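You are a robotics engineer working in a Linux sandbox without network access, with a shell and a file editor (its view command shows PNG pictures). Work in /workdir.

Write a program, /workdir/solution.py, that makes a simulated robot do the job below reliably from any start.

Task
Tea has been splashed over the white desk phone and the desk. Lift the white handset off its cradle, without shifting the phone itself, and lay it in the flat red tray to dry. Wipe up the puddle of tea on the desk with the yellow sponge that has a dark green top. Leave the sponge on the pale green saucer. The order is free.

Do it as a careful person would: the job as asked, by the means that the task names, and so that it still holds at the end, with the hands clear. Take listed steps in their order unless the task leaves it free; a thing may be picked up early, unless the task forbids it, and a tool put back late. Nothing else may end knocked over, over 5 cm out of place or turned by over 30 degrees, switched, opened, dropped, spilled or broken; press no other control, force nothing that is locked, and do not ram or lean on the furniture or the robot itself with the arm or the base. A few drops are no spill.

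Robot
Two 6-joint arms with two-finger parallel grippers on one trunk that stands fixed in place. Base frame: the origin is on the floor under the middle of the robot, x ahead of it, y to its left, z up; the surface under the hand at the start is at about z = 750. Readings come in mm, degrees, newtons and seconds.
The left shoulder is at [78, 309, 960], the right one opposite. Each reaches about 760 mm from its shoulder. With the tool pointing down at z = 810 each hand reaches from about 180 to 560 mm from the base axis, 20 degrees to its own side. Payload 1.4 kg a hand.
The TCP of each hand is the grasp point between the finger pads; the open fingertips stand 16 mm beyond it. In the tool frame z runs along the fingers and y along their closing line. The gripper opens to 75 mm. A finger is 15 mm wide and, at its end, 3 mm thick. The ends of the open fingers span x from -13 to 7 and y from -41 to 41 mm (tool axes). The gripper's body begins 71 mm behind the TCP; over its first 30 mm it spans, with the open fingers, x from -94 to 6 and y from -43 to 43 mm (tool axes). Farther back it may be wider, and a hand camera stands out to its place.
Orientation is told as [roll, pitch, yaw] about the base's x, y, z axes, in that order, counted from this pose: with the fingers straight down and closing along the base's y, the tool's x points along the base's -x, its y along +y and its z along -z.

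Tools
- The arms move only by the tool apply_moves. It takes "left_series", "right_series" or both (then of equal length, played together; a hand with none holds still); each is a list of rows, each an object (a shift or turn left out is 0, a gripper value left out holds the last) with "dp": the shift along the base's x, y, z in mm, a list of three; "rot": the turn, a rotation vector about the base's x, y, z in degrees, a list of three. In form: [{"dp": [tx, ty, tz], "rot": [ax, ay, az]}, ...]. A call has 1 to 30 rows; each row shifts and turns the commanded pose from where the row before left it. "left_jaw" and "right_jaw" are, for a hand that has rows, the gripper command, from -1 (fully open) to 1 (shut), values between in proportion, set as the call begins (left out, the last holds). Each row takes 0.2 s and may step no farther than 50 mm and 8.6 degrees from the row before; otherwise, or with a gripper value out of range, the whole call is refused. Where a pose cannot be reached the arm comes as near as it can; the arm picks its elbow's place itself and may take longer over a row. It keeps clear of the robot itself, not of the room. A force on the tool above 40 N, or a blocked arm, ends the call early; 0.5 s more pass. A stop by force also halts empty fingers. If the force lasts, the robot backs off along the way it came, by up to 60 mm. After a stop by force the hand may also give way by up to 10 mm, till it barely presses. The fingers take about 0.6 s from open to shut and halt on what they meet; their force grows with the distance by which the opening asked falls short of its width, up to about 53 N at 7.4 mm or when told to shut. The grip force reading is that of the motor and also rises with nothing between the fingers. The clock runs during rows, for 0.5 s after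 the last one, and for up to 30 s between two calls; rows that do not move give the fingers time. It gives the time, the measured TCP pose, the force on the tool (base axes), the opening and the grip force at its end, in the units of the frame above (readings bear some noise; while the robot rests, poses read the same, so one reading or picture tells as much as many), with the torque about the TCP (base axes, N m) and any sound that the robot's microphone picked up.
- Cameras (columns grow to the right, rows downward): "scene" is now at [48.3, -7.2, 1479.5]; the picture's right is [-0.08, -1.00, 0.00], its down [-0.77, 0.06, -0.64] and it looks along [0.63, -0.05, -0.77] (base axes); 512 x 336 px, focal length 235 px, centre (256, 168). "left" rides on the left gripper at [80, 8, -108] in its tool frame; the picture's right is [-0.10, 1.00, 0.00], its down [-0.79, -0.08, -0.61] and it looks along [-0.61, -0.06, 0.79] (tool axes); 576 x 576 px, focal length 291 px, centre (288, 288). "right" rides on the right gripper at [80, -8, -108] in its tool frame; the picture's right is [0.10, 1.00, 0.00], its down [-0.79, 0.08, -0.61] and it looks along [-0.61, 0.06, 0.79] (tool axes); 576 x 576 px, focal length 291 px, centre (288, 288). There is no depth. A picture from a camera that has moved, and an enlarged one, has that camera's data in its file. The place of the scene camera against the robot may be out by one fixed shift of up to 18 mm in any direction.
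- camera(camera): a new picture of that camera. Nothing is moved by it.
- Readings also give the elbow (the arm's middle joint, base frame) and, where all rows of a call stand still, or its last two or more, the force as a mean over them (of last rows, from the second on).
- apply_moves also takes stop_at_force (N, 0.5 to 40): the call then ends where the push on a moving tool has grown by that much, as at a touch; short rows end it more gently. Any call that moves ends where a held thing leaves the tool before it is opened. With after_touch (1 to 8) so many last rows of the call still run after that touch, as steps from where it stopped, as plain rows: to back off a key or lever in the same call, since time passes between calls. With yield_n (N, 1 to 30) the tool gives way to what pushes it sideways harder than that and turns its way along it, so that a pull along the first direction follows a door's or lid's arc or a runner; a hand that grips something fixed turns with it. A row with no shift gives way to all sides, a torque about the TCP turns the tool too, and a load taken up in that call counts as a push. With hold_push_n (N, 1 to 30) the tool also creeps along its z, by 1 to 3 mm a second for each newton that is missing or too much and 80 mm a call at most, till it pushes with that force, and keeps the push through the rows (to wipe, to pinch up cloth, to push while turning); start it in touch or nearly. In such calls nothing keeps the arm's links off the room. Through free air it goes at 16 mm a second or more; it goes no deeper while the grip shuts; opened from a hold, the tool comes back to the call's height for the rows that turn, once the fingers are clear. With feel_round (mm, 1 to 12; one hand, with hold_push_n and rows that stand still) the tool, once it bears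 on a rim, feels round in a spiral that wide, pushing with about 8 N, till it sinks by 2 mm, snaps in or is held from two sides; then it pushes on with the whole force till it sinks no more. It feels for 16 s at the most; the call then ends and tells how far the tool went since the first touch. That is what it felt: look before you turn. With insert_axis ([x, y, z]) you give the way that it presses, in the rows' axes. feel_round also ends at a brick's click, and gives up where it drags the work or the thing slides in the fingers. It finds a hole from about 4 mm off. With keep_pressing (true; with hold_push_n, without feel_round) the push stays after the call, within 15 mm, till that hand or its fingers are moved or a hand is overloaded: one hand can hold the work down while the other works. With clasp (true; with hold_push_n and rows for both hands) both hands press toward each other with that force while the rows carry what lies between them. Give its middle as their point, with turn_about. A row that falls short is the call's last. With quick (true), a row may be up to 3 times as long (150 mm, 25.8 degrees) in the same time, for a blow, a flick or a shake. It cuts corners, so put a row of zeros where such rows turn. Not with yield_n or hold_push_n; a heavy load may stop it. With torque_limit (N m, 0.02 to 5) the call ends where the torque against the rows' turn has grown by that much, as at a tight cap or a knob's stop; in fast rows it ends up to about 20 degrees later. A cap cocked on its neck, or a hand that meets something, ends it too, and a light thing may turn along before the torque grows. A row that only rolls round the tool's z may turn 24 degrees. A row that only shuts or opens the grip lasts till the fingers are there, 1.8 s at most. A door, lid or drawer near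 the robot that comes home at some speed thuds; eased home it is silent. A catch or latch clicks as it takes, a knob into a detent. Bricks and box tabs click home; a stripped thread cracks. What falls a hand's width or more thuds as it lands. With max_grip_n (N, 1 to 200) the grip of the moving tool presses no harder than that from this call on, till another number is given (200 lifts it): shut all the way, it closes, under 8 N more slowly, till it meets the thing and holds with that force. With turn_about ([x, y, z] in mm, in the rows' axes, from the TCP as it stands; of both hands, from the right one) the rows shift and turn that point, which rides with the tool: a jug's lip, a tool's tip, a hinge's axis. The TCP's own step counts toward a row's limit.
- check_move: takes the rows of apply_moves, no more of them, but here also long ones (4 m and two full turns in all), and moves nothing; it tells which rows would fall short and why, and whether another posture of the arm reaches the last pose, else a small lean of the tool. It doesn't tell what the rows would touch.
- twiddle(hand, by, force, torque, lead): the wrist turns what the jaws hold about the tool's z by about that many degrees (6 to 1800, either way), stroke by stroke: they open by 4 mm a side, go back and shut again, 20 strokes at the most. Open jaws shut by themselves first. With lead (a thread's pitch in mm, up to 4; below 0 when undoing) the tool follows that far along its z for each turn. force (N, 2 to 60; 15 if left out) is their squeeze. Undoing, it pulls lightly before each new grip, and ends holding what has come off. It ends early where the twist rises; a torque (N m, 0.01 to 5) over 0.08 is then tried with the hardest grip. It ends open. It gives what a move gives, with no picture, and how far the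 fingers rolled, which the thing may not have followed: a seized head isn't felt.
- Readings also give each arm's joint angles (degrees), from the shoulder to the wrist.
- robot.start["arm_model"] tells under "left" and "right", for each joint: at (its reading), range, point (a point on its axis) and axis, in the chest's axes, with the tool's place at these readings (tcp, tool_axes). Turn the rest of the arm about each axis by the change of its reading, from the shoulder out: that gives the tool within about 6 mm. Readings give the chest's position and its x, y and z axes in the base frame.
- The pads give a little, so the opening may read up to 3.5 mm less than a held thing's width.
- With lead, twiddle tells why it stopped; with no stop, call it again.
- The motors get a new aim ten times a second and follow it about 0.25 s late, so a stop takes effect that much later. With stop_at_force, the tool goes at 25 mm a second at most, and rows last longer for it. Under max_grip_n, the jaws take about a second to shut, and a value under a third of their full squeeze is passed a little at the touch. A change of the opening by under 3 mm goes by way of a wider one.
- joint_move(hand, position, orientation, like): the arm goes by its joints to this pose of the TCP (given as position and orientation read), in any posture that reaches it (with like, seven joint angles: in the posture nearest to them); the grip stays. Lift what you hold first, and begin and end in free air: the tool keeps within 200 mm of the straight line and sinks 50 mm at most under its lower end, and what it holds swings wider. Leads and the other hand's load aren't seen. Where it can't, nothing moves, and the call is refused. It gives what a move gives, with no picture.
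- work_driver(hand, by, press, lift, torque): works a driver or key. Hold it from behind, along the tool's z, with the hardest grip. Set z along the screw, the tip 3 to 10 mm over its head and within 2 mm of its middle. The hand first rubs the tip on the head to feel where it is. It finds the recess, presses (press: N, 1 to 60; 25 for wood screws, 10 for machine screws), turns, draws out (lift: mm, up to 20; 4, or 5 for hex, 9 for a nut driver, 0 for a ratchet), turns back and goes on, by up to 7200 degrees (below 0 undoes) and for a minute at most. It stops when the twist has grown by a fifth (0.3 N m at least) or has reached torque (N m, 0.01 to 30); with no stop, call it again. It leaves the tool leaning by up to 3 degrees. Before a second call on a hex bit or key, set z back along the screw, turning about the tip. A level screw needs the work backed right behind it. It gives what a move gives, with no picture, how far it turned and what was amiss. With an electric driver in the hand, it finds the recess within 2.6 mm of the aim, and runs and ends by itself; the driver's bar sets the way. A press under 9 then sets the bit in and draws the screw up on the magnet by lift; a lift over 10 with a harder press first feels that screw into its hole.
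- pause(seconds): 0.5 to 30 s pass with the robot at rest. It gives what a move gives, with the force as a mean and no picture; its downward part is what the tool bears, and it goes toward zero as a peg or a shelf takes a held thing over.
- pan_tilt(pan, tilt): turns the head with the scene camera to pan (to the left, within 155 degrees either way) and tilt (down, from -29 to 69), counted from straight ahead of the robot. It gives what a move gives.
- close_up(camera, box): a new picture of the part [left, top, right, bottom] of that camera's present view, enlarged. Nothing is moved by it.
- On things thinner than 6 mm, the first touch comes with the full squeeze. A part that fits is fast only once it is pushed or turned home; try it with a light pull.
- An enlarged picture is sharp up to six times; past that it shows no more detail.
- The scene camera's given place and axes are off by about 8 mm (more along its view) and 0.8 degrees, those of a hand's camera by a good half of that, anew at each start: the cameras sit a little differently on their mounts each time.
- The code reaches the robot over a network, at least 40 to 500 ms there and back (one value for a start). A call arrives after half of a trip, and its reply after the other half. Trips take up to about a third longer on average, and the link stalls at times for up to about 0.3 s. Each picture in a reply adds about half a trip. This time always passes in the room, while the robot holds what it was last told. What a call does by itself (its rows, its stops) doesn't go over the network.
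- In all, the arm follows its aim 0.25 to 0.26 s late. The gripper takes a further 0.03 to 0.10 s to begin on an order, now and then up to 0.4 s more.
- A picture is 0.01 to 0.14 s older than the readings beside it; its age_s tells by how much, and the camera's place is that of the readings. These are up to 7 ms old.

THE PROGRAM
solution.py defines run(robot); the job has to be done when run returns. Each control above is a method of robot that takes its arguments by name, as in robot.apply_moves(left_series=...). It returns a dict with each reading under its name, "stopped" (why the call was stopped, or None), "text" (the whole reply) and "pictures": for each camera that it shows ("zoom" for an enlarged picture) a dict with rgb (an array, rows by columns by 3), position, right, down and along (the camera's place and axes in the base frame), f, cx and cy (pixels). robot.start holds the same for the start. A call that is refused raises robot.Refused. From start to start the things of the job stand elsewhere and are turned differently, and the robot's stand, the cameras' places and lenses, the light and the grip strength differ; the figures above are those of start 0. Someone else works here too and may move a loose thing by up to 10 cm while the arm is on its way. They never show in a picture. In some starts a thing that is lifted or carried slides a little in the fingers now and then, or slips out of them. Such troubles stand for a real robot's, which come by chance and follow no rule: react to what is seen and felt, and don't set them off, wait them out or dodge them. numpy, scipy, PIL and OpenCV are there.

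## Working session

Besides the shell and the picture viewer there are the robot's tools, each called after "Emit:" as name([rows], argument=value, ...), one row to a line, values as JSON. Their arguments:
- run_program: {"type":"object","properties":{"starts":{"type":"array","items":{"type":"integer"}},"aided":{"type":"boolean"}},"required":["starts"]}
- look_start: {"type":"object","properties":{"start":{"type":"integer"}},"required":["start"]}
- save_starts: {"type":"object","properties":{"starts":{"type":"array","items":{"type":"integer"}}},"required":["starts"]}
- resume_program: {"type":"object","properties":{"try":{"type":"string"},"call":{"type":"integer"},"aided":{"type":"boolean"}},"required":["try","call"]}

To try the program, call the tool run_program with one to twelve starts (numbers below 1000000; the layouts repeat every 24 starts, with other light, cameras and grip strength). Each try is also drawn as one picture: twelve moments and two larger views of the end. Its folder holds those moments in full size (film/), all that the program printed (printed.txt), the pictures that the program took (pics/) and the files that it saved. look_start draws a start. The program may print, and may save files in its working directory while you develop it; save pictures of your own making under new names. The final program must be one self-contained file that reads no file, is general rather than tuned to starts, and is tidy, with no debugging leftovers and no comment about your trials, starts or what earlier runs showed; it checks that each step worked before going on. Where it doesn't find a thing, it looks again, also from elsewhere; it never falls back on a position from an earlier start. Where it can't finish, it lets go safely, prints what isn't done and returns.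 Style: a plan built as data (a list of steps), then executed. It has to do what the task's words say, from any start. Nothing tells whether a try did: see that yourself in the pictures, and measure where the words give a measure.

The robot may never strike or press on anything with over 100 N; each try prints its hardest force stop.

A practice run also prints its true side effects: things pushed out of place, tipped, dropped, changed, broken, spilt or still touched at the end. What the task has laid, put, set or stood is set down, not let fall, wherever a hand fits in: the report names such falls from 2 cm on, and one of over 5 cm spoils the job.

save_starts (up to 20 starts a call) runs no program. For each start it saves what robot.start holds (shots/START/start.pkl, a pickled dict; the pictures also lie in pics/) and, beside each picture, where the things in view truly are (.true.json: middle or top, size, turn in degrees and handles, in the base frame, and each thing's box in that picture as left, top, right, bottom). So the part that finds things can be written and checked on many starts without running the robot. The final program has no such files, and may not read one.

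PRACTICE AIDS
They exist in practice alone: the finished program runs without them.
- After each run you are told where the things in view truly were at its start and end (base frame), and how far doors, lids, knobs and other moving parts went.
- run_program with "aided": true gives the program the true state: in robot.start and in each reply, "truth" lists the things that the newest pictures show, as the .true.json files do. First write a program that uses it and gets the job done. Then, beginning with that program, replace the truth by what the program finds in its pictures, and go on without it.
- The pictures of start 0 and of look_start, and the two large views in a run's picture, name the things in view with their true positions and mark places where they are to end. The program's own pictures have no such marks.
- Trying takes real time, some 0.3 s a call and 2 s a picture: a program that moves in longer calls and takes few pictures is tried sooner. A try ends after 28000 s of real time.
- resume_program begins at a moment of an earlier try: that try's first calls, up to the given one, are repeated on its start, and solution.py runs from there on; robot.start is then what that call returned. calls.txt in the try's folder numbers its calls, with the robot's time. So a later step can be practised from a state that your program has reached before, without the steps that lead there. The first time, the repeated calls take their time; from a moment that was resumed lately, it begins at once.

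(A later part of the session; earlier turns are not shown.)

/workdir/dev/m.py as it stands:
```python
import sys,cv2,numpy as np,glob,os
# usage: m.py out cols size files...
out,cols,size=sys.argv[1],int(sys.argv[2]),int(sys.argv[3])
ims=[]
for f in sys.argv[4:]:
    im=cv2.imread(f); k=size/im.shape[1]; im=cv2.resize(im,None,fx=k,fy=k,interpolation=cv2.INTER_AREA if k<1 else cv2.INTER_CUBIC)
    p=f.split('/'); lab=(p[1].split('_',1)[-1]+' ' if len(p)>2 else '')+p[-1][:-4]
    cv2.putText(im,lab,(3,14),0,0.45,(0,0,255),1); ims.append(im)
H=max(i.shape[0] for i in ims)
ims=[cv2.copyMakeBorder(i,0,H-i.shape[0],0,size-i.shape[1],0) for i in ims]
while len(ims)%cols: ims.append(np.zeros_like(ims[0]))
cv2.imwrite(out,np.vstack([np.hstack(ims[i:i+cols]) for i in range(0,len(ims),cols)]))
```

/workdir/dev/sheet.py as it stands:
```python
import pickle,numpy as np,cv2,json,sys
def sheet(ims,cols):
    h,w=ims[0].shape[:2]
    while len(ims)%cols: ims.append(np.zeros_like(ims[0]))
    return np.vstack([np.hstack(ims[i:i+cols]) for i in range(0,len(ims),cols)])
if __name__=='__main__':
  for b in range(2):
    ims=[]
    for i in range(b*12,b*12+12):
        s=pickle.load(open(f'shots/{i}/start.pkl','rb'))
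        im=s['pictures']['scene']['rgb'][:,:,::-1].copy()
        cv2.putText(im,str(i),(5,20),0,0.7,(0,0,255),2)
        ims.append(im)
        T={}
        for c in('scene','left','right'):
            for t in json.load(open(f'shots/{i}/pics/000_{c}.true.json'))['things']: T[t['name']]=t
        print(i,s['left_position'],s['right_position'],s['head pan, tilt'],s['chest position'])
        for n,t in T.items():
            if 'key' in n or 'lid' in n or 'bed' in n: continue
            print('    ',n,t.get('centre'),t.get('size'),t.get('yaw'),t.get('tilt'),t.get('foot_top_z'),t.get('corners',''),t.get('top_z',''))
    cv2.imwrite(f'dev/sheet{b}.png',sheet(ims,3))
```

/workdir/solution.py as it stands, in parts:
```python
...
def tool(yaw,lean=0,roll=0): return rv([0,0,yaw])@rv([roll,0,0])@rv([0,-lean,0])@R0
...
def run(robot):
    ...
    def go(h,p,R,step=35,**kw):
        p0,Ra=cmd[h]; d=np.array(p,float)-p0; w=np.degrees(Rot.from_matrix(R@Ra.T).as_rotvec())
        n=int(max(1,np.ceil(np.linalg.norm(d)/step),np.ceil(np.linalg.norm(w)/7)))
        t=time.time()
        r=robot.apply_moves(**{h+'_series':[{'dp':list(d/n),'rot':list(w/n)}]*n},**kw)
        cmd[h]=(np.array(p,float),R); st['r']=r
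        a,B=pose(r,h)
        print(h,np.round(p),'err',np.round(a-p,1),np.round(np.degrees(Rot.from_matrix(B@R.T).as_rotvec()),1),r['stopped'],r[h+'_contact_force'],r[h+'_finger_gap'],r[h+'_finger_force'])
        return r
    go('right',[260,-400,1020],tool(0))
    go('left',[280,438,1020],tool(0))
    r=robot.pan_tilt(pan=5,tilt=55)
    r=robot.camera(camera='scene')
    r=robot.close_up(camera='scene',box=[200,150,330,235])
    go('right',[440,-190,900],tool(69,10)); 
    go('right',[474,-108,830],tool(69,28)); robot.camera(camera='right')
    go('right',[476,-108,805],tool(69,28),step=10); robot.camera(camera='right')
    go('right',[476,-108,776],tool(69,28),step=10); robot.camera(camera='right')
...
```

Emit:
run_program(starts=[0])

```text
start 0: the program ran to its end; ended at 34 s after 32 calls; force stops 1, the hardest at 40 N; side effects: sponge is still touched; picture: runs/005_start0/film.png
truly, at the start (base frame, mm): cordless phone handset middle [569.0, 225.0, 811.0], turned -87.0 degrees; void card tray bed top [600.0, -120.0, 754.0], turned -90.0 degrees; sponge middle [474.0, -108.0, 766.0]; saucer middle [477.0, -310.0, 756.0], turned 61.0 degrees; white printer scanner lid middle [570.0, 558.0, 921.0], turned to -0.0 degrees (shut 0.0, open 80.0); white printer middle [568.0, 578.0, 841.0], turned -178.0 degrees; void card tray middle [600.0, -120.0, 756.0], turned -90.0 degrees; desk phone hash key middle [518.0, 105.0, 784.0], slid to -0.0 (shut 0.0, open 2.0); desk phone nine key middle [537.0, 106.0, 788.0], slid to -0.0 (shut 0.0, open 2.0); desk phone zero key middle [517.0, 126.0, 783.0], slid to -0.0 (shut 0.0, open 2.0); desk phone six key middle [556.0, 107.0, 792.0], slid to -0.0 (shut 0.0, open 2.0); desk phone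 eight key middle [536.0, 127.0, 788.0], slid to -0.0 (shut 0.0, open 2.0); desk phone star key middle [516.0, 147.0, 783.0], slid to -0.0 (shut 0.0, open 2.0); desk phone three key middle [575.0, 109.0, 797.0], slid to -0.0 (shut 0.0, open 2.0); desk phone five key middle [555.0, 128.0, 792.0], slid to -0.0 (shut 0.0, open 2.0); desk phone seven key middle [535.0, 148.0, 787.0], slid to -0.0 (shut 0.0, open 2.0)
truly, at the end (base frame, mm): cordless phone handset middle [569.0, 225.0, 811.0], turned -87.0 degrees; void card tray bed top [600.0, -120.0, 754.0], turned -90.0 degrees; sponge middle [319.0, -199.0, 773.0]; saucer middle [477.0, -310.0, 756.0], turned 61.0 degrees; void card tray middle [600.0, -120.0, 756.0], turned -90.0 degrees; white printer scanner lid middle [570.0, 558.0, 921.0], turned to -0.0 degrees (shut 0.0, open 80.0); white printer middle [568.0, 578.0, 841.0], turned -178.0 degrees; desk phone hash key middle [518.0, 105.0, 784.0], slid to -0.0 (shut 0.0, open 2.0); desk phone nine key middle [537.0, 106.0, 788.0], slid to -0.0 (shut 0.0, open 2.0); desk phone zero key middle [517.0, 126.0, 783.0], slid to -0.0 (shut 0.0, open 2.0); desk phone six key middle [556.0, 107.0, 792.0], slid to -0.0 (shut 0.0, open 2.0); desk phone eight key middle [536.0, 127.0, 788.0], slid to -0.0 (shut 0.0, open 2.0); desk phone star key middle [516.0, 147.0, 783.0], slid to -0.0 (shut 0.0, open 2.0); desk phone three key middle [575.0, 109.0, 797.0], slid to -0.0 (shut 0.0, open 2.0); desk phone five key middle [555.0, 128.0, 792.0], slid to -0.0 (shut 0.0, open 2.0); desk phone seven key middle [535.0, 148.0, 787.0], slid to -0.0 (shut 0.0, open 2.0)
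truly, parts that move: white printer scanner lid turns from 0 (shut) to 80 (open) degrees: -0 at the start, -0 to -0 on the way, -0 at the end; desk phone hash key slides from 0 (shut) to 2 (open) mm: -0 at the start, -0 to -0 on the way, -0 at the end; desk phone nine key slides from 0 (shut) to 2 (open) mm: -0 at the start, -0 to -0 on the way, -0 at the end; desk phone zero key slides from 0 (shut) to 2 (open) mm: -0 at the start, -0 to -0 on the way, -0 at the end; desk phone six key slides from 0 (shut) to 2 (open) mm: -0 at the start, -0 to -0 on the way, -0 at the end; desk phone eight key slides from 0 (shut) to 2 (open) mm: -0 at the start, -0 to -0 on the way, -0 at the end; desk phone star key slides from 0 (shut) to 2 (open) mm: -0 at the start, -0 to -0 on the way, -0 at the end; desk phone three key slides from 0 (shut) to 2 (open) mm: -0 at the start, -0 to -0 on the way, -0 at the end
right [ 260 -400 1020] err [-1.3 -1.  -1.1] [-0.5  0.  -0.2] None [-2.5, 2.9, -2.6] 75.0 0.1
left [ 280  438 1020] err [-1.1 -0.2  0.2] [ 0.5 -0.2  0.1] None [-4.8, -2.8, -3.2] 75.0 0.1
right [ 440 -190  900] err [-2.3 -3.   2. ] [-0.1 -0.4 -0.7] None [-4.7, -1.3, 0.2] 75.0 0.1
right [ 474 -108  830] err [ 3.9 -1.9  5.7] [-0.3 -0.9 -0.2] None [-0.8, -1.2, 2.4] 75.0 0.1
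right [ 476 -108  805] err [ 4.1 -0.8  6. ] [-0.3 -0.9 -0.2] None [-0.2, -1.1, 2.3] 75.0 0.0
right [ 476 -108  776] err [ 2.7  1.5 12. ] [ 0.5 -0.6 -0.1] None [-0.7, -1.1, 5.5] 75.0 0.1
right [ 476 -108  776] err [ 0.2  3.3 11.2] [ 1.1 -0.2  0.2] None [-1.4, -0.9, 4.1] 56.3 1.2
right [ 476 -108  776] err [ 0.8  3.6 11.2] [ 1.1 -0.2 -0.1] None [-3.8, -1.6, 5.3] 47.8 3.7
right [ 476 -108  776] err [ 0.9  5.1 15.8] [ 1.7 -0.1 -0. ] stopped in row 1 (right hand): the held thing left the tool; the commanded pose is now the measured one [-0.6, -0.8, 2.3] 40.7 4.7
right [ 476 -108  820] err [  1.1   4.  -25.8] [ 1.7 -0.  -0.2] stopped in row 2 (right hand): the held thing left the tool; the commanded pose is now the measured one [-5.3, -2.1, 1.4] 44.3 2.7
right [350   0 820] err [ 17.3   5.  -20.1] [ 1.5 -3.8 -0.7] None [4.6, 1.5, 2.6] 41.2 3.9
right [350   0 795] err [20.3  8.9 -5.2] [ 2.5 -4.8 -0.8] None [0.3, -2.4, 7.9] 41.3 4.3
right [350   0 785] err [21.6 11.   0.6] [ 3.  -5.1 -0.8] None [-0.5, -3.3, 11.4] 41.8 4.3
right [350   0 780] err [22.4 12.5  3.7] [ 3.3 -5.3 -0.8] None [-1.9, -4.6, 14.2] 41.4 5.2
right [350   0 775] err [22.9 15.2  7.1] [ 4.  -5.4 -0.6] None [-2.8, -5.9, 16.1] 41.6 5.8
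right [350   0 770] err [22.6 17.8 10.4] [ 4.5 -5.5 -0.4] None [-3.6, -6.9, 17.3] 41.7 6.1
right [350   0 765] err [22.7 19.9 13.5] [ 4.9 -5.5 -0.1] None [-5.0, -7.5, 19.4] 42.0 7.7
right [420  80 765] err [-30.4 -46.2  18.7] [-4.7  1.9 -0.4] stopped in row 10 (right hand): the force on the tool passed its limit at 40 N (the readings are from after the stop); the commanded pose is now the measured one [-1.3, -1.8, 7.4] 41.5 5.4
right [420  80 820] err [-27.6 -49.1 -17. ] [-5.1  1.4 -0.9] stopped in row 6 (right hand): the held thing left the tool; the commanded pose is now the measured one [0.9, -1.5, 1.9] 40.8 3.7
right [ 350 -150  820] err [-26.2 -44.  -18.8] [-4.4  1.5 -0.8] None [2.8, 3.0, -1.1] 40.8 3.3
```

```bash
cd /workdir; P=runs/005_start0/pics; ls $P/*.png | wc -l; python3 dev/m.py dev/a.png 4 400 $(ls $P/*.png | tail -n +5)
```

```text
14
```

View /workdir/dev/a.png

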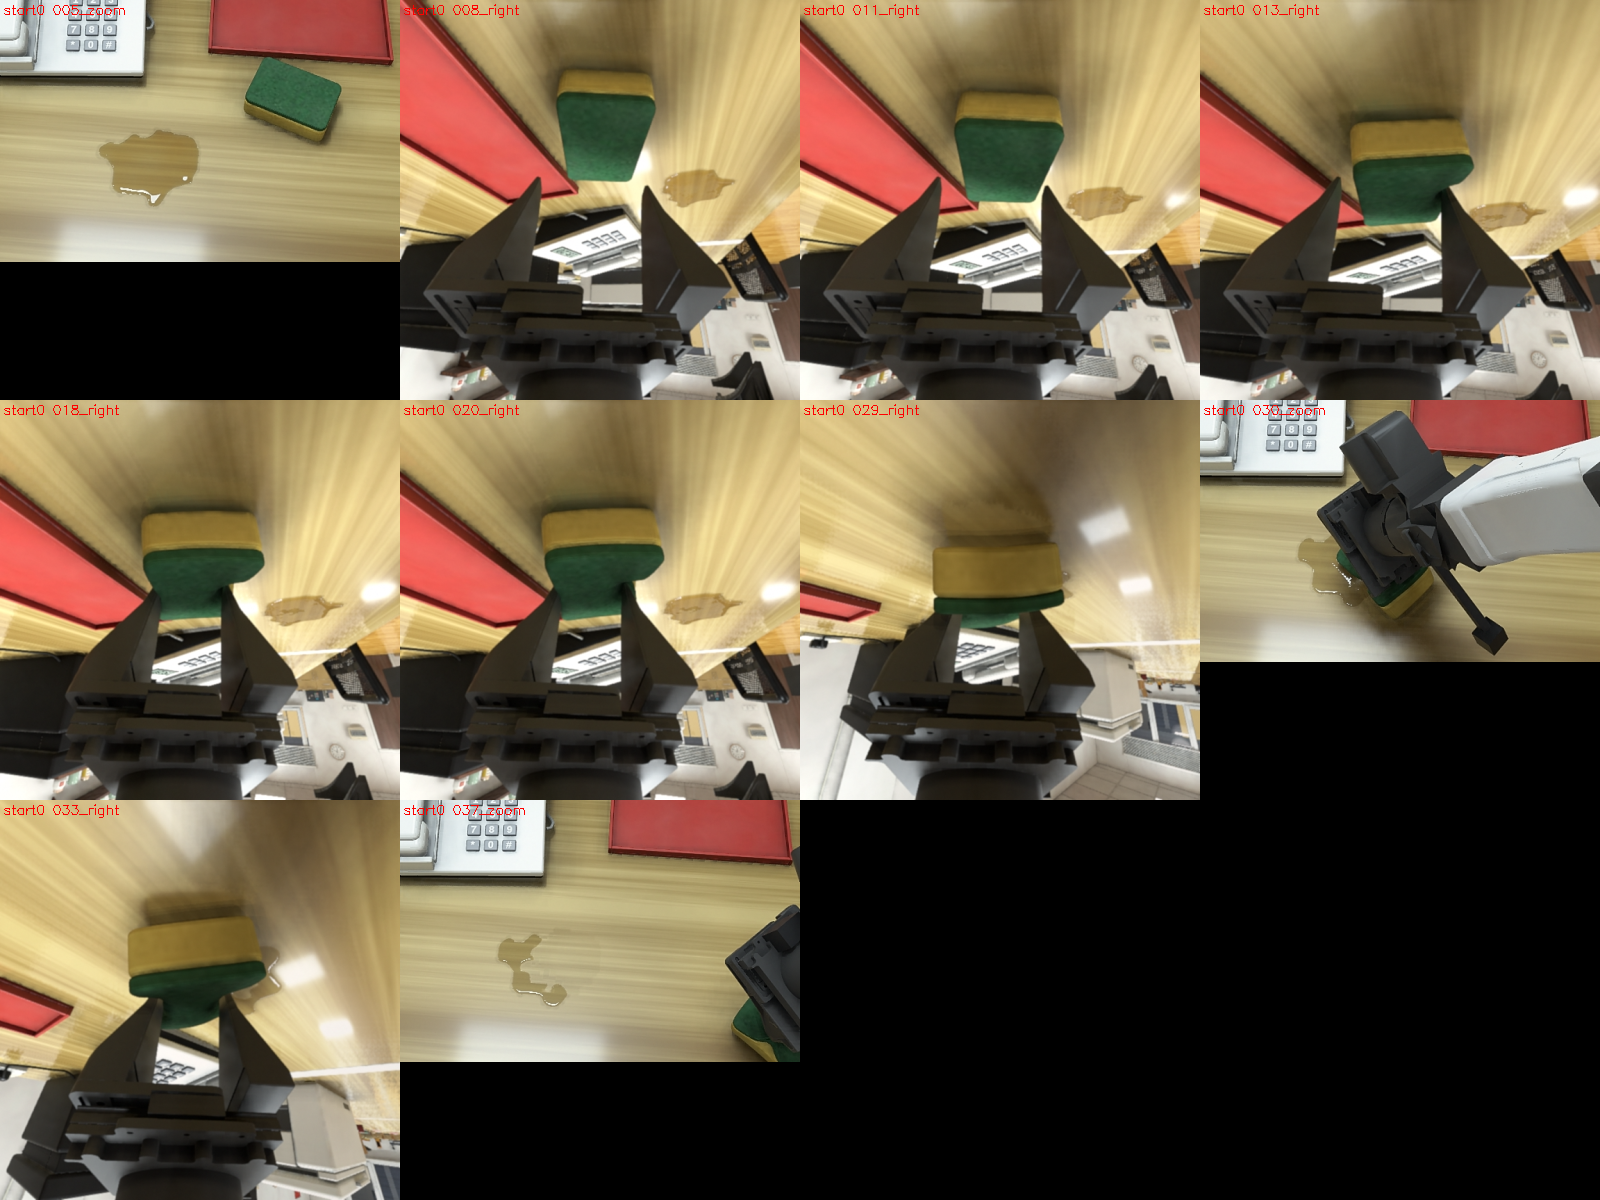

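```bash
cd /workdir; cat > dev/core.py <<'E'
import cv2, json, numpy as np
from scipy.optimize import least_squares
from scipy.spatial.transform import Rotation
def turn(v): return Rotation.from_rotvec(np.radians(v)).as_matrix()
def load(f):
    p=json.load(open(f[:-4]+'.json')); p['rgb']=cv2.imread(f)[:,:,::-1].copy(); return p
class View:
    def __init__(s,p):
        s.rgb=p['rgb']; s.pos=np.array(p['position'],float); s.A=np.c_[p['right'],p['down'],p['along']]; s.f=p['f']; s.c=np.array([p['cx'],p['cy']])-.5
    def project(s,P):
        d=(np.asarray(P)-s.pos)@s.A; return s.c+s.f*d[...,:2]/d[...,2:]
E
cat > dev/geo.py <<'E'
import sys; sys.path.insert(0,'dev')
from core import *
P='runs/004_start0/pics/'
for n,box,k in (('013_left',(60,10,350,330),3),('018_left',(160,180,400,420),4),('005_zoom',(110,50,440,336),3)):
    im=cv2.imread(P+n+'.png')[box[1]:box[3],box[0]:box[2]]
    im=cv2.resize(im,None,fx=k,fy=k,interpolation=cv2.INTER_CUBIC)
    cv2.imwrite('dev/g_'+n+'.png',im)
E
python3 dev/geo.py; python3 dev/m.py dev/a.png 2 800 dev/g_018_left.png dev/g_005_zoom.png
```

```text
(no output)
```

View /workdir/dev/a.png

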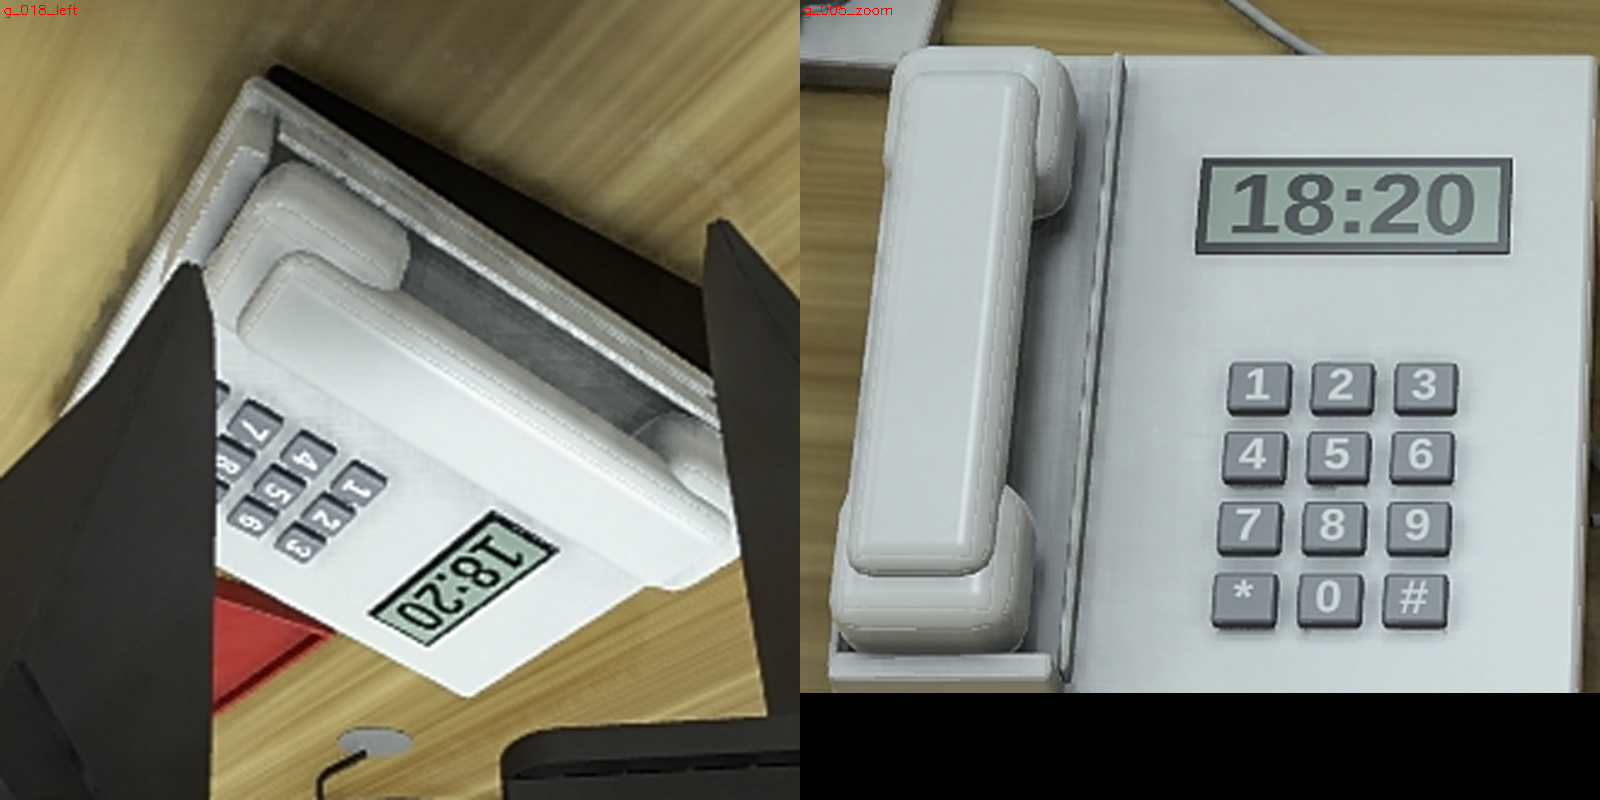

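```bash
cd /workdir; cat > dev/geo.py <<'E'
import sys; sys.path.insert(0,'dev')
from core import *
P='runs/004_start0/pics/'
F=turn([0,0,3])@turn([0,-13,0])   # columns: along, left, normal
# true key tops
keys={(1,1):(572,151,796),(1,0):(574,130,796),(1,-1):(575,109,797),(0,1):(553,149,791),(0,0):(555,128,792),(0,-1):(556,107,792),(-1,1):(535,148,787),(-1,0):(536,127,788),(-1,-1):(537,106,788),(-2,1):(516,147,783),(-2,0):(517,126,783),(-2,-1):(518,105,784)}
K=np.array(list(keys.values()),float); ij=np.array(list(keys)); c=K.mean(0); L=(K-c)@F
print(c,np.linalg.lstsq(np.c_[ij,np.ones(12)],L,rcond=None)[0].round(2)); H=np.array([569,225,811.]); print('handset in face frame',(H-c)@F)
def flat(v,o,F,res=.5,ext=(-70,150,-70,140)):
    a,b=np.meshgrid(np.arange(ext[1],ext[0],-res),np.arange(ext[3],ext[2],-res),indexing='ij')
    px=v.project(o+a[...,None]*F[:,0]+b[...,None]*F[:,1]).astype(np.float32)
    return cv2.remap(v.rgb,px[...,0],px[...,1],cv2.INTER_CUBIC)
ims=[]
for n in ('005_zoom','013_left','015_left'):
    v=View(load(P+n+'.png')); im=flat(v,c,F)[:,:,::-1].copy()
    for a in range(-60,150,20): cv2.line(im,(0,(150-a)*2),(8,(150-a)*2),(0,0,255))
    for l in L: cv2.circle(im,(int((140-l[1])*2),int((150-l[0])*2)),2,(0,0,255),-1)
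    ims.append(im)
cv2.imwrite('dev/a.png',np.hstack(ims))
E
python3 dev/geo.py
```

```text
[545.33333333 127.75       789.75      ] [[19.39  0.31 -0.06]
 [-0.26 21.04 -0.45]
 [ 9.7   0.16 -0.03]]
handset in face frame [32.76792217 95.87810462 14.24389137]
```

View /workdir/dev/a.png

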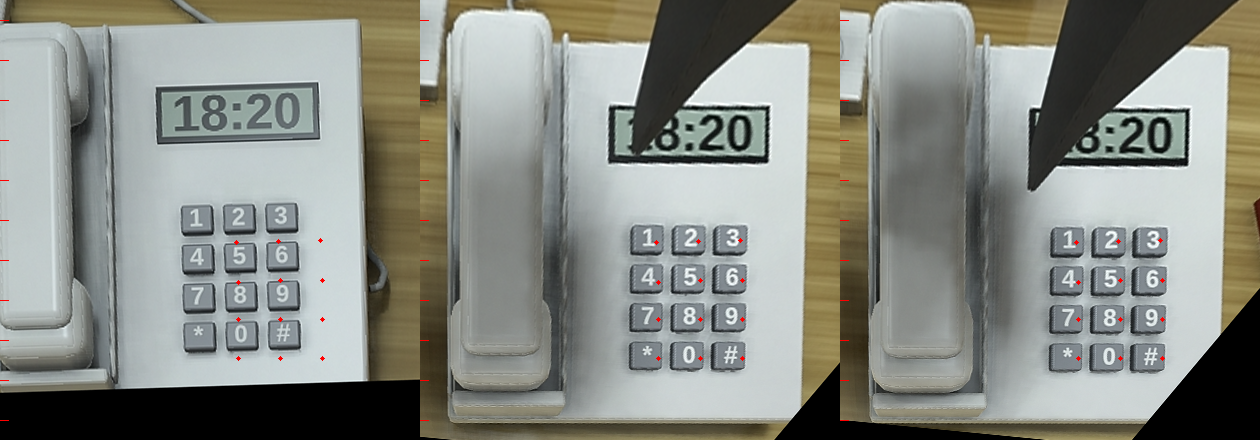

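```bash
cd /workdir; cat > dev/p1_see.py <<'E'
"""Wipe up the tea, leave the sponge on the saucer and lay the handset in the tray.

The head camera surveys the desk; the hand cameras line up every grip and every
set-down. Neither arm reaches both the cradle and the tray, so the left hand lays
the handset on a free patch of the wiped desk and the right hand takes it on.
Lengths are in mm, angles in degrees, places in the base frame.
"""
from dataclasses import dataclass, replace

import cv2
import numpy as np
from scipy import ndimage
from scipy.optimize import least_squares
from scipy.spatial.transform import Rotation

DESK_Z = 750.0
WORK_AREA = (170.0, 740.0, -580.0, 400.0)   # x from, x to, y from, y to
UP = np.array([0.0, 0.0, 1.0])


# ---------------------------------------------------------------- geometry

def turn(x=0.0, y=0.0, z=0.0):
    """The rotation matrix of a rotation vector."""
    return Rotation.from_rotvec([x, y, z], degrees=True).as_matrix()


def turn_between(start, end):
    """The rotation vector that takes one set of axes to another."""
    return Rotation.from_matrix(end @ start.T).as_rotvec(degrees=True)


def heading(yaw):
    return turn(z=yaw)[:, 0]


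def nearest_yaw(yaw, wanted):
    """Of a line's two directions, the one nearer to the wanted one."""
    return wanted + (yaw - wanted + 90.0) % 180.0 - 90.0


def rounded_box(length, width, radius, bottom, top, shift=0.0, bevel=0.0):
    """Points whose convex hull is a box with rounded corners and bevelled edges."""
    angles = np.radians(np.arange(7.5, 360.0, 15.0))
    rim = np.c_[np.cos(angles), np.sin(angles)]
    corners = np.sign(rim) * [length / 2 - radius, width / 2 - radius] + [shift, 0.0]
    levels = {(bottom, bevel), (bottom + bevel, 0.0), (top - bevel, 0.0), (top, bevel)}
    return np.vstack([np.c_[corners + (radius - inset) * rim, np.full(len(rim), z)]
                      for z, inset in sorted(levels)])


def box_distance(points, size, radius=0.0):
    """Signed distance of plane points from a rounded rectangle about the origin."""
    beyond = np.abs(points[..., :2]) - np.asarray(size) / 2 + radius
    return (np.linalg.norm(np.maximum(beyond, 0), axis=-1)
            + np.minimum(beyond.max(axis=-1), 0) - radius)


@dataclass(frozen=True)
class Spot:
    """Where a thing stands: the middle of its foot and the direction of its length."""
    place: np.ndarray
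    yaw: float

    def to_base(self, local):
        return self.place + np.asarray(local, float) @ turn(z=self.yaw).T

    def to_local(self, points):
        return (np.asarray(points, float) - self.place) @ turn(z=self.yaw)


@dataclass(frozen=True)
class Thing:
    """What a thing looks like: a colour, a footprint and the solids of that colour."""
    name: str
    colour: str
    size: tuple
    radius: float
    level: float
    solids: tuple


SPONGE = Thing("sponge", "green", (94.0, 64.0), 8.0, 29.0, (rounded_box(93, 63, 8, 26, 30),))
SAUCER = Thing("saucer", "mint", (100.0, 100.0), 50.0, 12.0, (rounded_box(100, 100, 50, 11, 12),))
TRAY = Thing("tray", "red", (220.0, 120.0), 2.0, 8.0, (rounded_box(220, 120, 2, 1, 12),))
HANDSET = Thing("handset", "white", (164.0, 46.0), 8.0, 22.0,
                (rounded_box(142, 36, 7, 18, 36, bevel=4),
                 rounded_box(42, 46, 9, 0, 24, shift=61, bevel=5),
                 rounded_box(42, 46, 9, 0, 24, shift=-61, bevel=5)))

# The phone is told by its keypad. Its sloping face has x up the slope and y to the left.
FACE_SLOPE = 13.0
KEYPAD_HEIGHT = 40.0
KEYS = np.array([[19.4 * row, 21.0 * column, 0.0]
                 for row in (-1.5, -0.5, 0.5, 1.5) for column in (-1, 0, 1)])
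KEY_SIZE = (14.5, 16.5)
DISPLAY_MIDDLE, DISPLAY_SIZE = (82.0, 0.0), (28.0, 80.0)
CRADLE = np.array([33.0, 96.0, 14.0])       # the handset's middle, from the keypad's
PHONE_MIDDLE, PHONE_SIZE = (34.0, 30.5, 0.0), (188.0, 184.0)


def face_frame(phone):
    """The keypad's middle and the axes of the phone's face."""
    return phone.place + KEYPAD_HEIGHT * UP, turn(z=phone.yaw) @ turn(y=-FACE_SLOPE)


# ---------------------------------------------------------------- pictures

@dataclass(frozen=True)
class View:
    """A picture with its camera. `pivot` is the TCP if the camera rides on a hand."""
    rgb: np.ndarray
    place: np.ndarray
    axes: np.ndarray
    focal: float
    centre: np.ndarray
    pivot: np.ndarray = None

    @staticmethod
    def of(picture, shift=(0.0, 0.0, 0.0), pivot=None):
        axes = np.column_stack([picture["right"], picture["down"], picture["along"]])
        return View(np.asarray(picture["rgb"], np.float32), np.add(picture["position"], shift), axes,
                    picture["f"], np.array([picture["cx"], picture["cy"]]) - 0.5, pivot)

    def project(self, points):
        seen = (np.asarray(points, float) - self.place) @ self.axes
        return self.centre + self.focal * seen[..., :2] / np.maximum(seen[..., 2:], 1.0)

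    def sample(self, image, points):
        """The image's values at a grid of points in space; zero outside the picture."""
        pixels = np.clip(self.project(points), -9, 9999).astype(np.float32)
        return cv2.remap(image.astype(np.float32), pixels[..., 0], pixels[..., 1], cv2.INTER_LINEAR)

    def corrected(self, tilt_x, tilt_y, rise):
        """The view if the hand is truly tilted and raised by this much from its reading."""
        if self.pivot is None:
            return self
        tilt = turn(tilt_x, tilt_y)
        return replace(self, axes=tilt @ self.axes,
                       place=self.pivot + tilt @ (self.place - self.pivot) + rise * UP)


def level_grid(area, z, step):
    """Points on a level plane, indexed by x and then y."""
    x, y = np.meshgrid(np.arange(area[0], area[1], step), np.arange(area[2], area[3], step),
                       indexing="ij")
    return np.dstack([x, y, np.full_like(x, z)])


def area_round(place, reach):
    return (place[0] - reach, place[0] + reach, place[1] - reach, place[1] + reach)


def balanced(view):
    """The picture's channels, scaled so that the desk's wood has a standard colour."""
    rgb = cv2.GaussianBlur(view.rgb, (0, 0), 0.8) + 1.0
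    red, green, blue = np.moveaxis(rgb, 2, 0)
    wood = ((blue < 0.85 * np.minimum(red, green)) & (blue > 0.35 * green)
            & (red < 1.4 * green) & (green < 1.2 * red) & (green > 60))
    if view.pivot is not None:
        wood[int(0.65 * len(wood)):] = False
    if wood.sum() > 500:
        rgb = rgb * np.array([200.0, 175.0, 115.0]) / np.median(rgb[wood], axis=0)
    return np.moveaxis(rgb, 2, 0)


def widened(mask, pixels):
    return cv2.dilate(mask.astype(np.uint8), np.ones((2 * pixels + 1,) * 2, np.uint8)) > 0


def colour_masks(view):
    """The pixels of each thing's colour, and those that the black grippers hide."""
    red, green, blue = balanced(view)
    greenish = (green > 1.16 * red) & (green > 1.1 * blue)
    sponge = ndimage.binary_opening(greenish & (green > 1.6 * red) & (green > 20), iterations=2)
    black = (np.maximum(red, green) < 75) & (red < 1.5 * green) & (blue > 0.7 * red) & ~greenish
    hidden = widened(ndimage.binary_opening(black, iterations=3), 4)
    if view.pivot is not None:
        hidden[int(0.67 * len(hidden)):] = True
    pale = (blue > 0.8 * red) & (green > 95) & (green < 1.45 * red)
    return {"green": greenish & widened(sponge, 4),
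            "red": (red > 1.65 * green) & (blue > 0.6 * green) & (red > 40),
            "mint": pale & (green > 1.0 * red) & (green > 0.9 * blue),
            "white": pale,
            "hidden": hidden}


def fit_spot(view, guess, misses, scales):
    """Fit a thing's spot, and a hand's own error, so that `misses` (pixels) vanish.

    The spot comes back as the arm must read to be there, with the misses left."""
    def all_misses(values):
        spot = Spot(np.array([values[0], values[1], guess.place[2]]), values[2])
        return misses(view.corrected(*values[3:]), spot)

    def residuals(values, scale):
        miss = all_misses(values)
        softened = np.sign(miss) * scale * np.sqrt(np.log1p((miss / scale) ** 2))
        priors = np.r_[(values[2] - guess.yaw) / 30.0, values[3:] / [3.0, 3.0, 4.0]]
        return np.r_[softened * min(1.0, np.sqrt(40.0 / len(miss))), priors]

    values = np.array([guess.place[0], guess.place[1], guess.yaw, 0.0, 0.0, 0.0])
    for scale in scales:
        values = least_squares(residuals, values, args=(scale,), max_nfev=25, xtol=1e-5).x
    place = np.array([values[0], values[1], guess.place[2] - values[5]])
    return Spot(place, values[2]), all_misses(values)


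def silhouette_distance(view, thing, spot, pixels):
    """Signed distance of pixels from the outline that the thing has at this spot."""
    distances = []
    for solid in thing.solids:
        corners = view.project(spot.to_base(solid))
        hull = corners[cv2.convexHull(corners.astype(np.float32), returnPoints=False)[:, 0]]
        sides = np.roll(hull, -1, axis=0) - hull
        normals = sides[:, ::-1] * [1, -1] / (np.linalg.norm(sides, axis=1, keepdims=True) + 1e-9)
        distances.append((pixels @ normals.T - (hull * normals).sum(axis=1)).max(axis=1))
    return np.min(distances, axis=0)


def match_footprint(evidence, grid, thing):
    """The spot and score at which the footprint best covers +1 and is ringed by -1."""
    step = grid[1, 0, 0] - grid[0, 0, 0]
    half = step * np.ceil((np.hypot(*thing.size) / 2 + 24) / step)
    offsets = level_grid((-half, half + 1, -half, half + 1), 0.0, step)
    best = (-np.inf, None, None)
    for yaw in np.arange(0.0, 180.0, 180.0 if thing is SAUCER else 7.5):
        distance = box_distance(offsets @ turn(z=yaw), thing.size, thing.radius)
        inside, ring = distance < 0, (distance > 6) & (distance < 24)
        kernel = (inside / inside.sum() - ring / ring.sum()) / 2
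        score = cv2.filter2D(evidence, -1, kernel.astype(np.float32), borderType=cv2.BORDER_CONSTANT)
        cell = np.unravel_index(score.argmax(), score.shape)
        if score[cell] > best[0]:
            best = (score[cell], grid[cell], yaw)
    return Spot(best[1] - thing.level * UP, best[2]), best[0]


def find_thing(view, thing, area=WORK_AREA, foot=DESK_Z):
    """The spot of a thing that stands at height `foot` in the area, or None."""
    masks = colour_masks(view)
    mask, hidden = masks[thing.colour], masks["hidden"]
    if thing is SAUCER:
        hidden = hidden | widened(masks["green"], 4)
    if thing is TRAY:
        hidden = hidden | widened(masks["white"], 3)
    grid = level_grid(area, foot + thing.level, 4.0)
    guess, score = match_footprint(view.sample(np.where(hidden, 0, 2.0 * mask - 1), grid), grid, thing)
    if score < 0.4:
        return None

    contours, _ = cv2.findContours(mask.astype(np.uint8), cv2.RETR_EXTERNAL, cv2.CHAIN_APPROX_NONE)
    outline = np.vstack([c[:, 0] for c in contours])
    inner = ((outline > 2) & (outline < np.array(mask.shape[::-1]) - 3)).all(axis=1)
    outline = outline[inner & ~hidden[outline[:, 1], outline[:, 0]]]
    per_mm = view.focal / ((guess.place - view.place) @ view.axes[:, 2])
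    outline = outline[np.abs(silhouette_distance(view, thing, guess, outline)) < 18 * per_mm]
    if len(outline) < 40:
        return None
    outline = outline[::len(outline) // 300 + 1]
    spot, misses = fit_spot(view, guess, lambda v, s: silhouette_distance(v, thing, s, outline) + 0.5,
                            scales=(4 * per_mm, 1.5))
    return spot if np.mean(np.abs(misses) < 1.5 + 1.5 * per_mm) > 0.5 else None


def key_pattern(view, phone, area):
    """The phone's face, seen square on at 1 mm a pixel: how dark each point is for its white."""
    origin, axes = face_frame(phone)
    grid = level_grid(area, 0.0, 1.0)
    face = view.sample(view.rgb.min(axis=2), origin + grid @ axes.T)
    face = cv2.morphologyEx(cv2.GaussianBlur(face, (0, 0), 0.6), cv2.MORPH_OPEN, np.ones((3, 3)))
    white = cv2.morphologyEx(face, cv2.MORPH_CLOSE, np.ones((21, 21)))
    return grid, np.clip((white - face) / (white + 20.0), 0.0, 0.3)


def key_template(area):
    grid = level_grid(area, 0.0, 1.0)[..., :2]
    keys = np.min([box_distance(grid - key[:2], KEY_SIZE) for key in KEYS], axis=0) < 0
    return cv2.GaussianBlur(keys.astype(np.float32), (0, 0), 1.0)


def match_keypad(view, around, reach, yaws):
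    """The phone's spot and score where the keypad's pattern fits best near a place."""
    template = key_template((-55, 56, -47, 48))
    best = (-1.0, None)
    for yaw in yaws:
        phone = Spot(around, yaw)
        grid, dark = key_pattern(view, phone, (-reach - 55, reach + 56, -reach - 47, reach + 48))
        scores = cv2.matchTemplate(dark + 1e-3 * (np.indices(dark.shape).sum(axis=0) % 2).astype(np.float32),
                                   template, cv2.TM_CCOEFF_NORMED)
        row, column = np.unravel_index(scores.argmax(), scores.shape)
        if scores[row, column] > best[0]:
            origin, axes = face_frame(phone)
            ray = origin + axes @ grid[row + 55, column + 47] - view.place
            keypad = view.place + ray * (origin[2] - view.place[2]) / ray[2]
            best = (scores[row, column], Spot(keypad - KEYPAD_HEIGHT * UP, yaw))
    return best[1], best[0]


def fit_keys(view, phone):
    """Refine the phone's spot from the middles of the single keys; None if too few show."""
    origin, axes = face_frame(phone)
    grid, dark = key_pattern(view, phone, (-55, 56, -47, 48))
    single = (box_distance(level_grid((-10, 11, -11, 12), 0.0, 1.0), KEY_SIZE) < 0).astype(np.float32)
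    scores = cv2.matchTemplate(np.pad(dark, ((10, 10), (11, 11))), cv2.GaussianBlur(single, (0, 0), 1.0),
                               cv2.TM_CCOEFF_NORMED)
    keys, pixels = [], []
    for key in KEYS:
        near = np.abs(grid - key).max(axis=2) < 6
        peak = scores[near].max()
        if peak > 0.4:
            weights = np.maximum(scores[near] - 0.8 * peak, 0)
            keys.append(key)
            pixels.append(view.project(origin + axes @ np.average(grid[near], axis=0, weights=weights)))
    if len(keys) < 9:
        return None

    def misses(seen, spot):
        middle, face = face_frame(spot)
        return 2.0 * (seen.project(middle + np.array(keys) @ face.T) - pixels).ravel()

    return fit_spot(view, phone, misses, scales=(8.0, 2.0))[0]


def display_darkness(view, phone):
    origin, axes = face_frame(phone)
    grid = level_grid((50, 114, -52, 53), 0.0, 2.0)
    face = view.sample(view.rgb.min(axis=2), origin + grid @ axes.T)
    distance = box_distance(grid[..., :2] - DISPLAY_MIDDLE, DISPLAY_SIZE)
    return np.percentile(face[distance > 5], 25) - face[distance < 0].mean()


def find_phone(view, near=None):
    """The phone's spot (under its keypad, facing up the slope), or None."""
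    if near is None:
        grid = level_grid(WORK_AREA, DESK_Z + KEYPAD_HEIGHT, 2.0)
        white = view.sample(colour_masks(view)["white"], grid)
        face = view.sample(view.rgb.min(axis=2), grid)
        around = cv2.morphologyEx(face, cv2.MORPH_CLOSE, np.ones((11, 11)))
        speckled = cv2.blur(np.clip(1 - face / (around + 1), 0, 0.25), (33, 33)) * cv2.blur(white, (45, 45)) ** 3
        middle = grid[np.unravel_index(speckled.argmax(), speckled.shape)] - KEYPAD_HEIGHT * UP
        phone, _ = match_keypad(view, middle, 90, np.arange(-180.0, 180.0, 6.0))
        flipped = Spot(phone.place, phone.yaw + 180.0)
        near = max(phone, flipped, key=lambda spot: display_darkness(view, spot))
        near = Spot(near.place, (near.yaw + 180.0) % 360.0 - 180.0)
    foot = np.r_[near.place[:2], DESK_Z]
    phone, _ = match_keypad(view, foot, 120, near.yaw + np.arange(-24.0, 25.0, 4.0))
    phone, score = match_keypad(view, phone.place, 12, phone.yaw + np.arange(-4.0, 5.0, 2.0))
    return fit_keys(view, phone) if score > 0.5 else None


def find_fingertip(view, guess, outward):
    """The pixel of an open finger's tip, dark against the desk; None if it is unclear."""
    zoom, (x, y) = 4, np.round(guess).astype(int)
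    window = cv2.resize(view.rgb[y - 30:y + 60, x - 40:x + 40].max(axis=2), None, fx=zoom, fy=zoom,
                        interpolation=cv2.INTER_CUBIC)
    seed = (85 * zoom, (40 + 20 * outward) * zoom)
    dark, bright = window[seed], np.median(window[:18 * zoom])
    labels, _ = ndimage.label(window < dark + 0.4 * (bright - dark))
    if bright < 1.8 * dark or not labels[seed]:
        return None
    rows, columns = np.nonzero(labels == labels[seed])
    tip = columns[rows < rows.min() + 4 * zoom]
    if rows.min() == 0 or np.ptp(tip) > 11 * zoom:
        return None
    return np.array([x - 40, y - 30]) + (np.array([tip.mean(), rows.min()]) + 0.5) / zoom - 0.5


def camera_shift(view, fingertips):
    """How far a hand camera truly sits from its given place, judged by the fingertips."""
    pixels = [find_fingertip(view, guess, outward)
              for guess, outward in zip(view.project(fingertips), (-1, 1))]
    if any(pixel is None for pixel in pixels):
        return None
    fit = least_squares(lambda shift: (view.project(fingertips - shift) - pixels).ravel(), np.zeros(3))
    return fit.x if np.abs(fit.fun).max() < 2.0 and np.linalg.norm(fit.x) < 20.0 else None
E
python3 - <<'E'
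s=open('/workdir/solution.py').read()
s=s[:s.index("    go('right',[260")]
s=s.replace("        print(h,np.round(p)","        if r['stopped']: print(h,np.round(p)")
s+='''    import pickle
    log=[]
    def shot(name,r,cam): 
        p=dict(r['pictures'][cam]); log.append((name,p,{k:v for k,v in r.items() if k not in('pictures','text')}))
    T={t['name']:t for t in robot.start['truth']}
    lp=cmd['left'][0]
    go('left',[lp[0]-20,lp[1],1000],tool(0,5))
    go('right',[230,-420,1010],tool(-20,0))
    go('left',[230,420,1010],tool(20,0))
    r=robot.pan_tilt(pan=-6,tilt=58)
    r=robot.camera(camera='scene'); shot('scene',r,'scene'); p=r['pictures']['scene']
    T.update({t['name']:t for t in r['truth']})
    A=np.c_[p['right'],p['down'],p['along']]
    def box(x0,x1,y0,y1):
        P=np.array([[x,y,z] for x in(x0,x1) for y in(y0,y1) for z in(750,800)]); d=(P-p['position'])@A; u=np.array([p['cx'],p['cy']])+p['f']*d[:,:2]/d[:,2:]
        return [int(v) for v in np.r_[u.min(0),u.max(0)]]
    shot('all',robot.close_up(camera='scene',box=box(190,720,-540,360)),'zoom')
    shot('puddle',robot.close_up(camera='scene',box=box(250,520,-130,230)),'zoom')
    H=np.array(T['cordless phone handset']['centre'])
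    go('left',[330,H[1],950],tool(3,10)); shot('lcal',robot.camera(camera='left'),'left')
    go('left',H+[-30,0,110],tool(3,22)); shot('phone1',robot.camera(camera='left'),'left')
    go('left',H+[-10,0,55],tool(3,25)); shot('phone2',robot.camera(camera='left'),'left')
    go('left',[330,H[1],950],tool(3,10)); go('left',[230,420,1010],tool(20,0))
    S=np.array(T['sponge']['centre']); co=np.array(T['sponge']['corners']); e=co[1]-co[0]; e2=co[2]-co[1]; e=e if np.hypot(*e[:2])>np.hypot(*e2[:2]) else e2
    rad=lambda S:np.degrees(np.arctan2(S[1]+300,S[0]-60)); yaw=rad(S)+(np.degrees(np.arctan2(e[1],e[0]))-rad(S)+90)%180-90
    go('right',S+[0,0,130],tool(yaw,25)); shot('sponge1',robot.camera(camera='right'),'right')
    go('right',S+[0,0,48],tool(yaw,28)); shot('sponge2',robot.camera(camera='right'),'right')
    go('right',S+[0,0,100],tool(yaw,28)); 
    C=np.array(T['saucer']['centre']); go('right',C+[0,0,110],tool(rad(C),28)); shot('saucer',robot.camera(camera='right'),'right')
    C=np.array(T['void card tray']['centre']); go('right',C+[-10,0,110],tool(85,28,-12)); shot('tray',robot.camera(camera='right'),'right')
    pickle.dump((T,log),open('log.pkl','wb'))
'''
open('/workdir/solution.py','w').write(s)
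E
```

```text
(no output)
```

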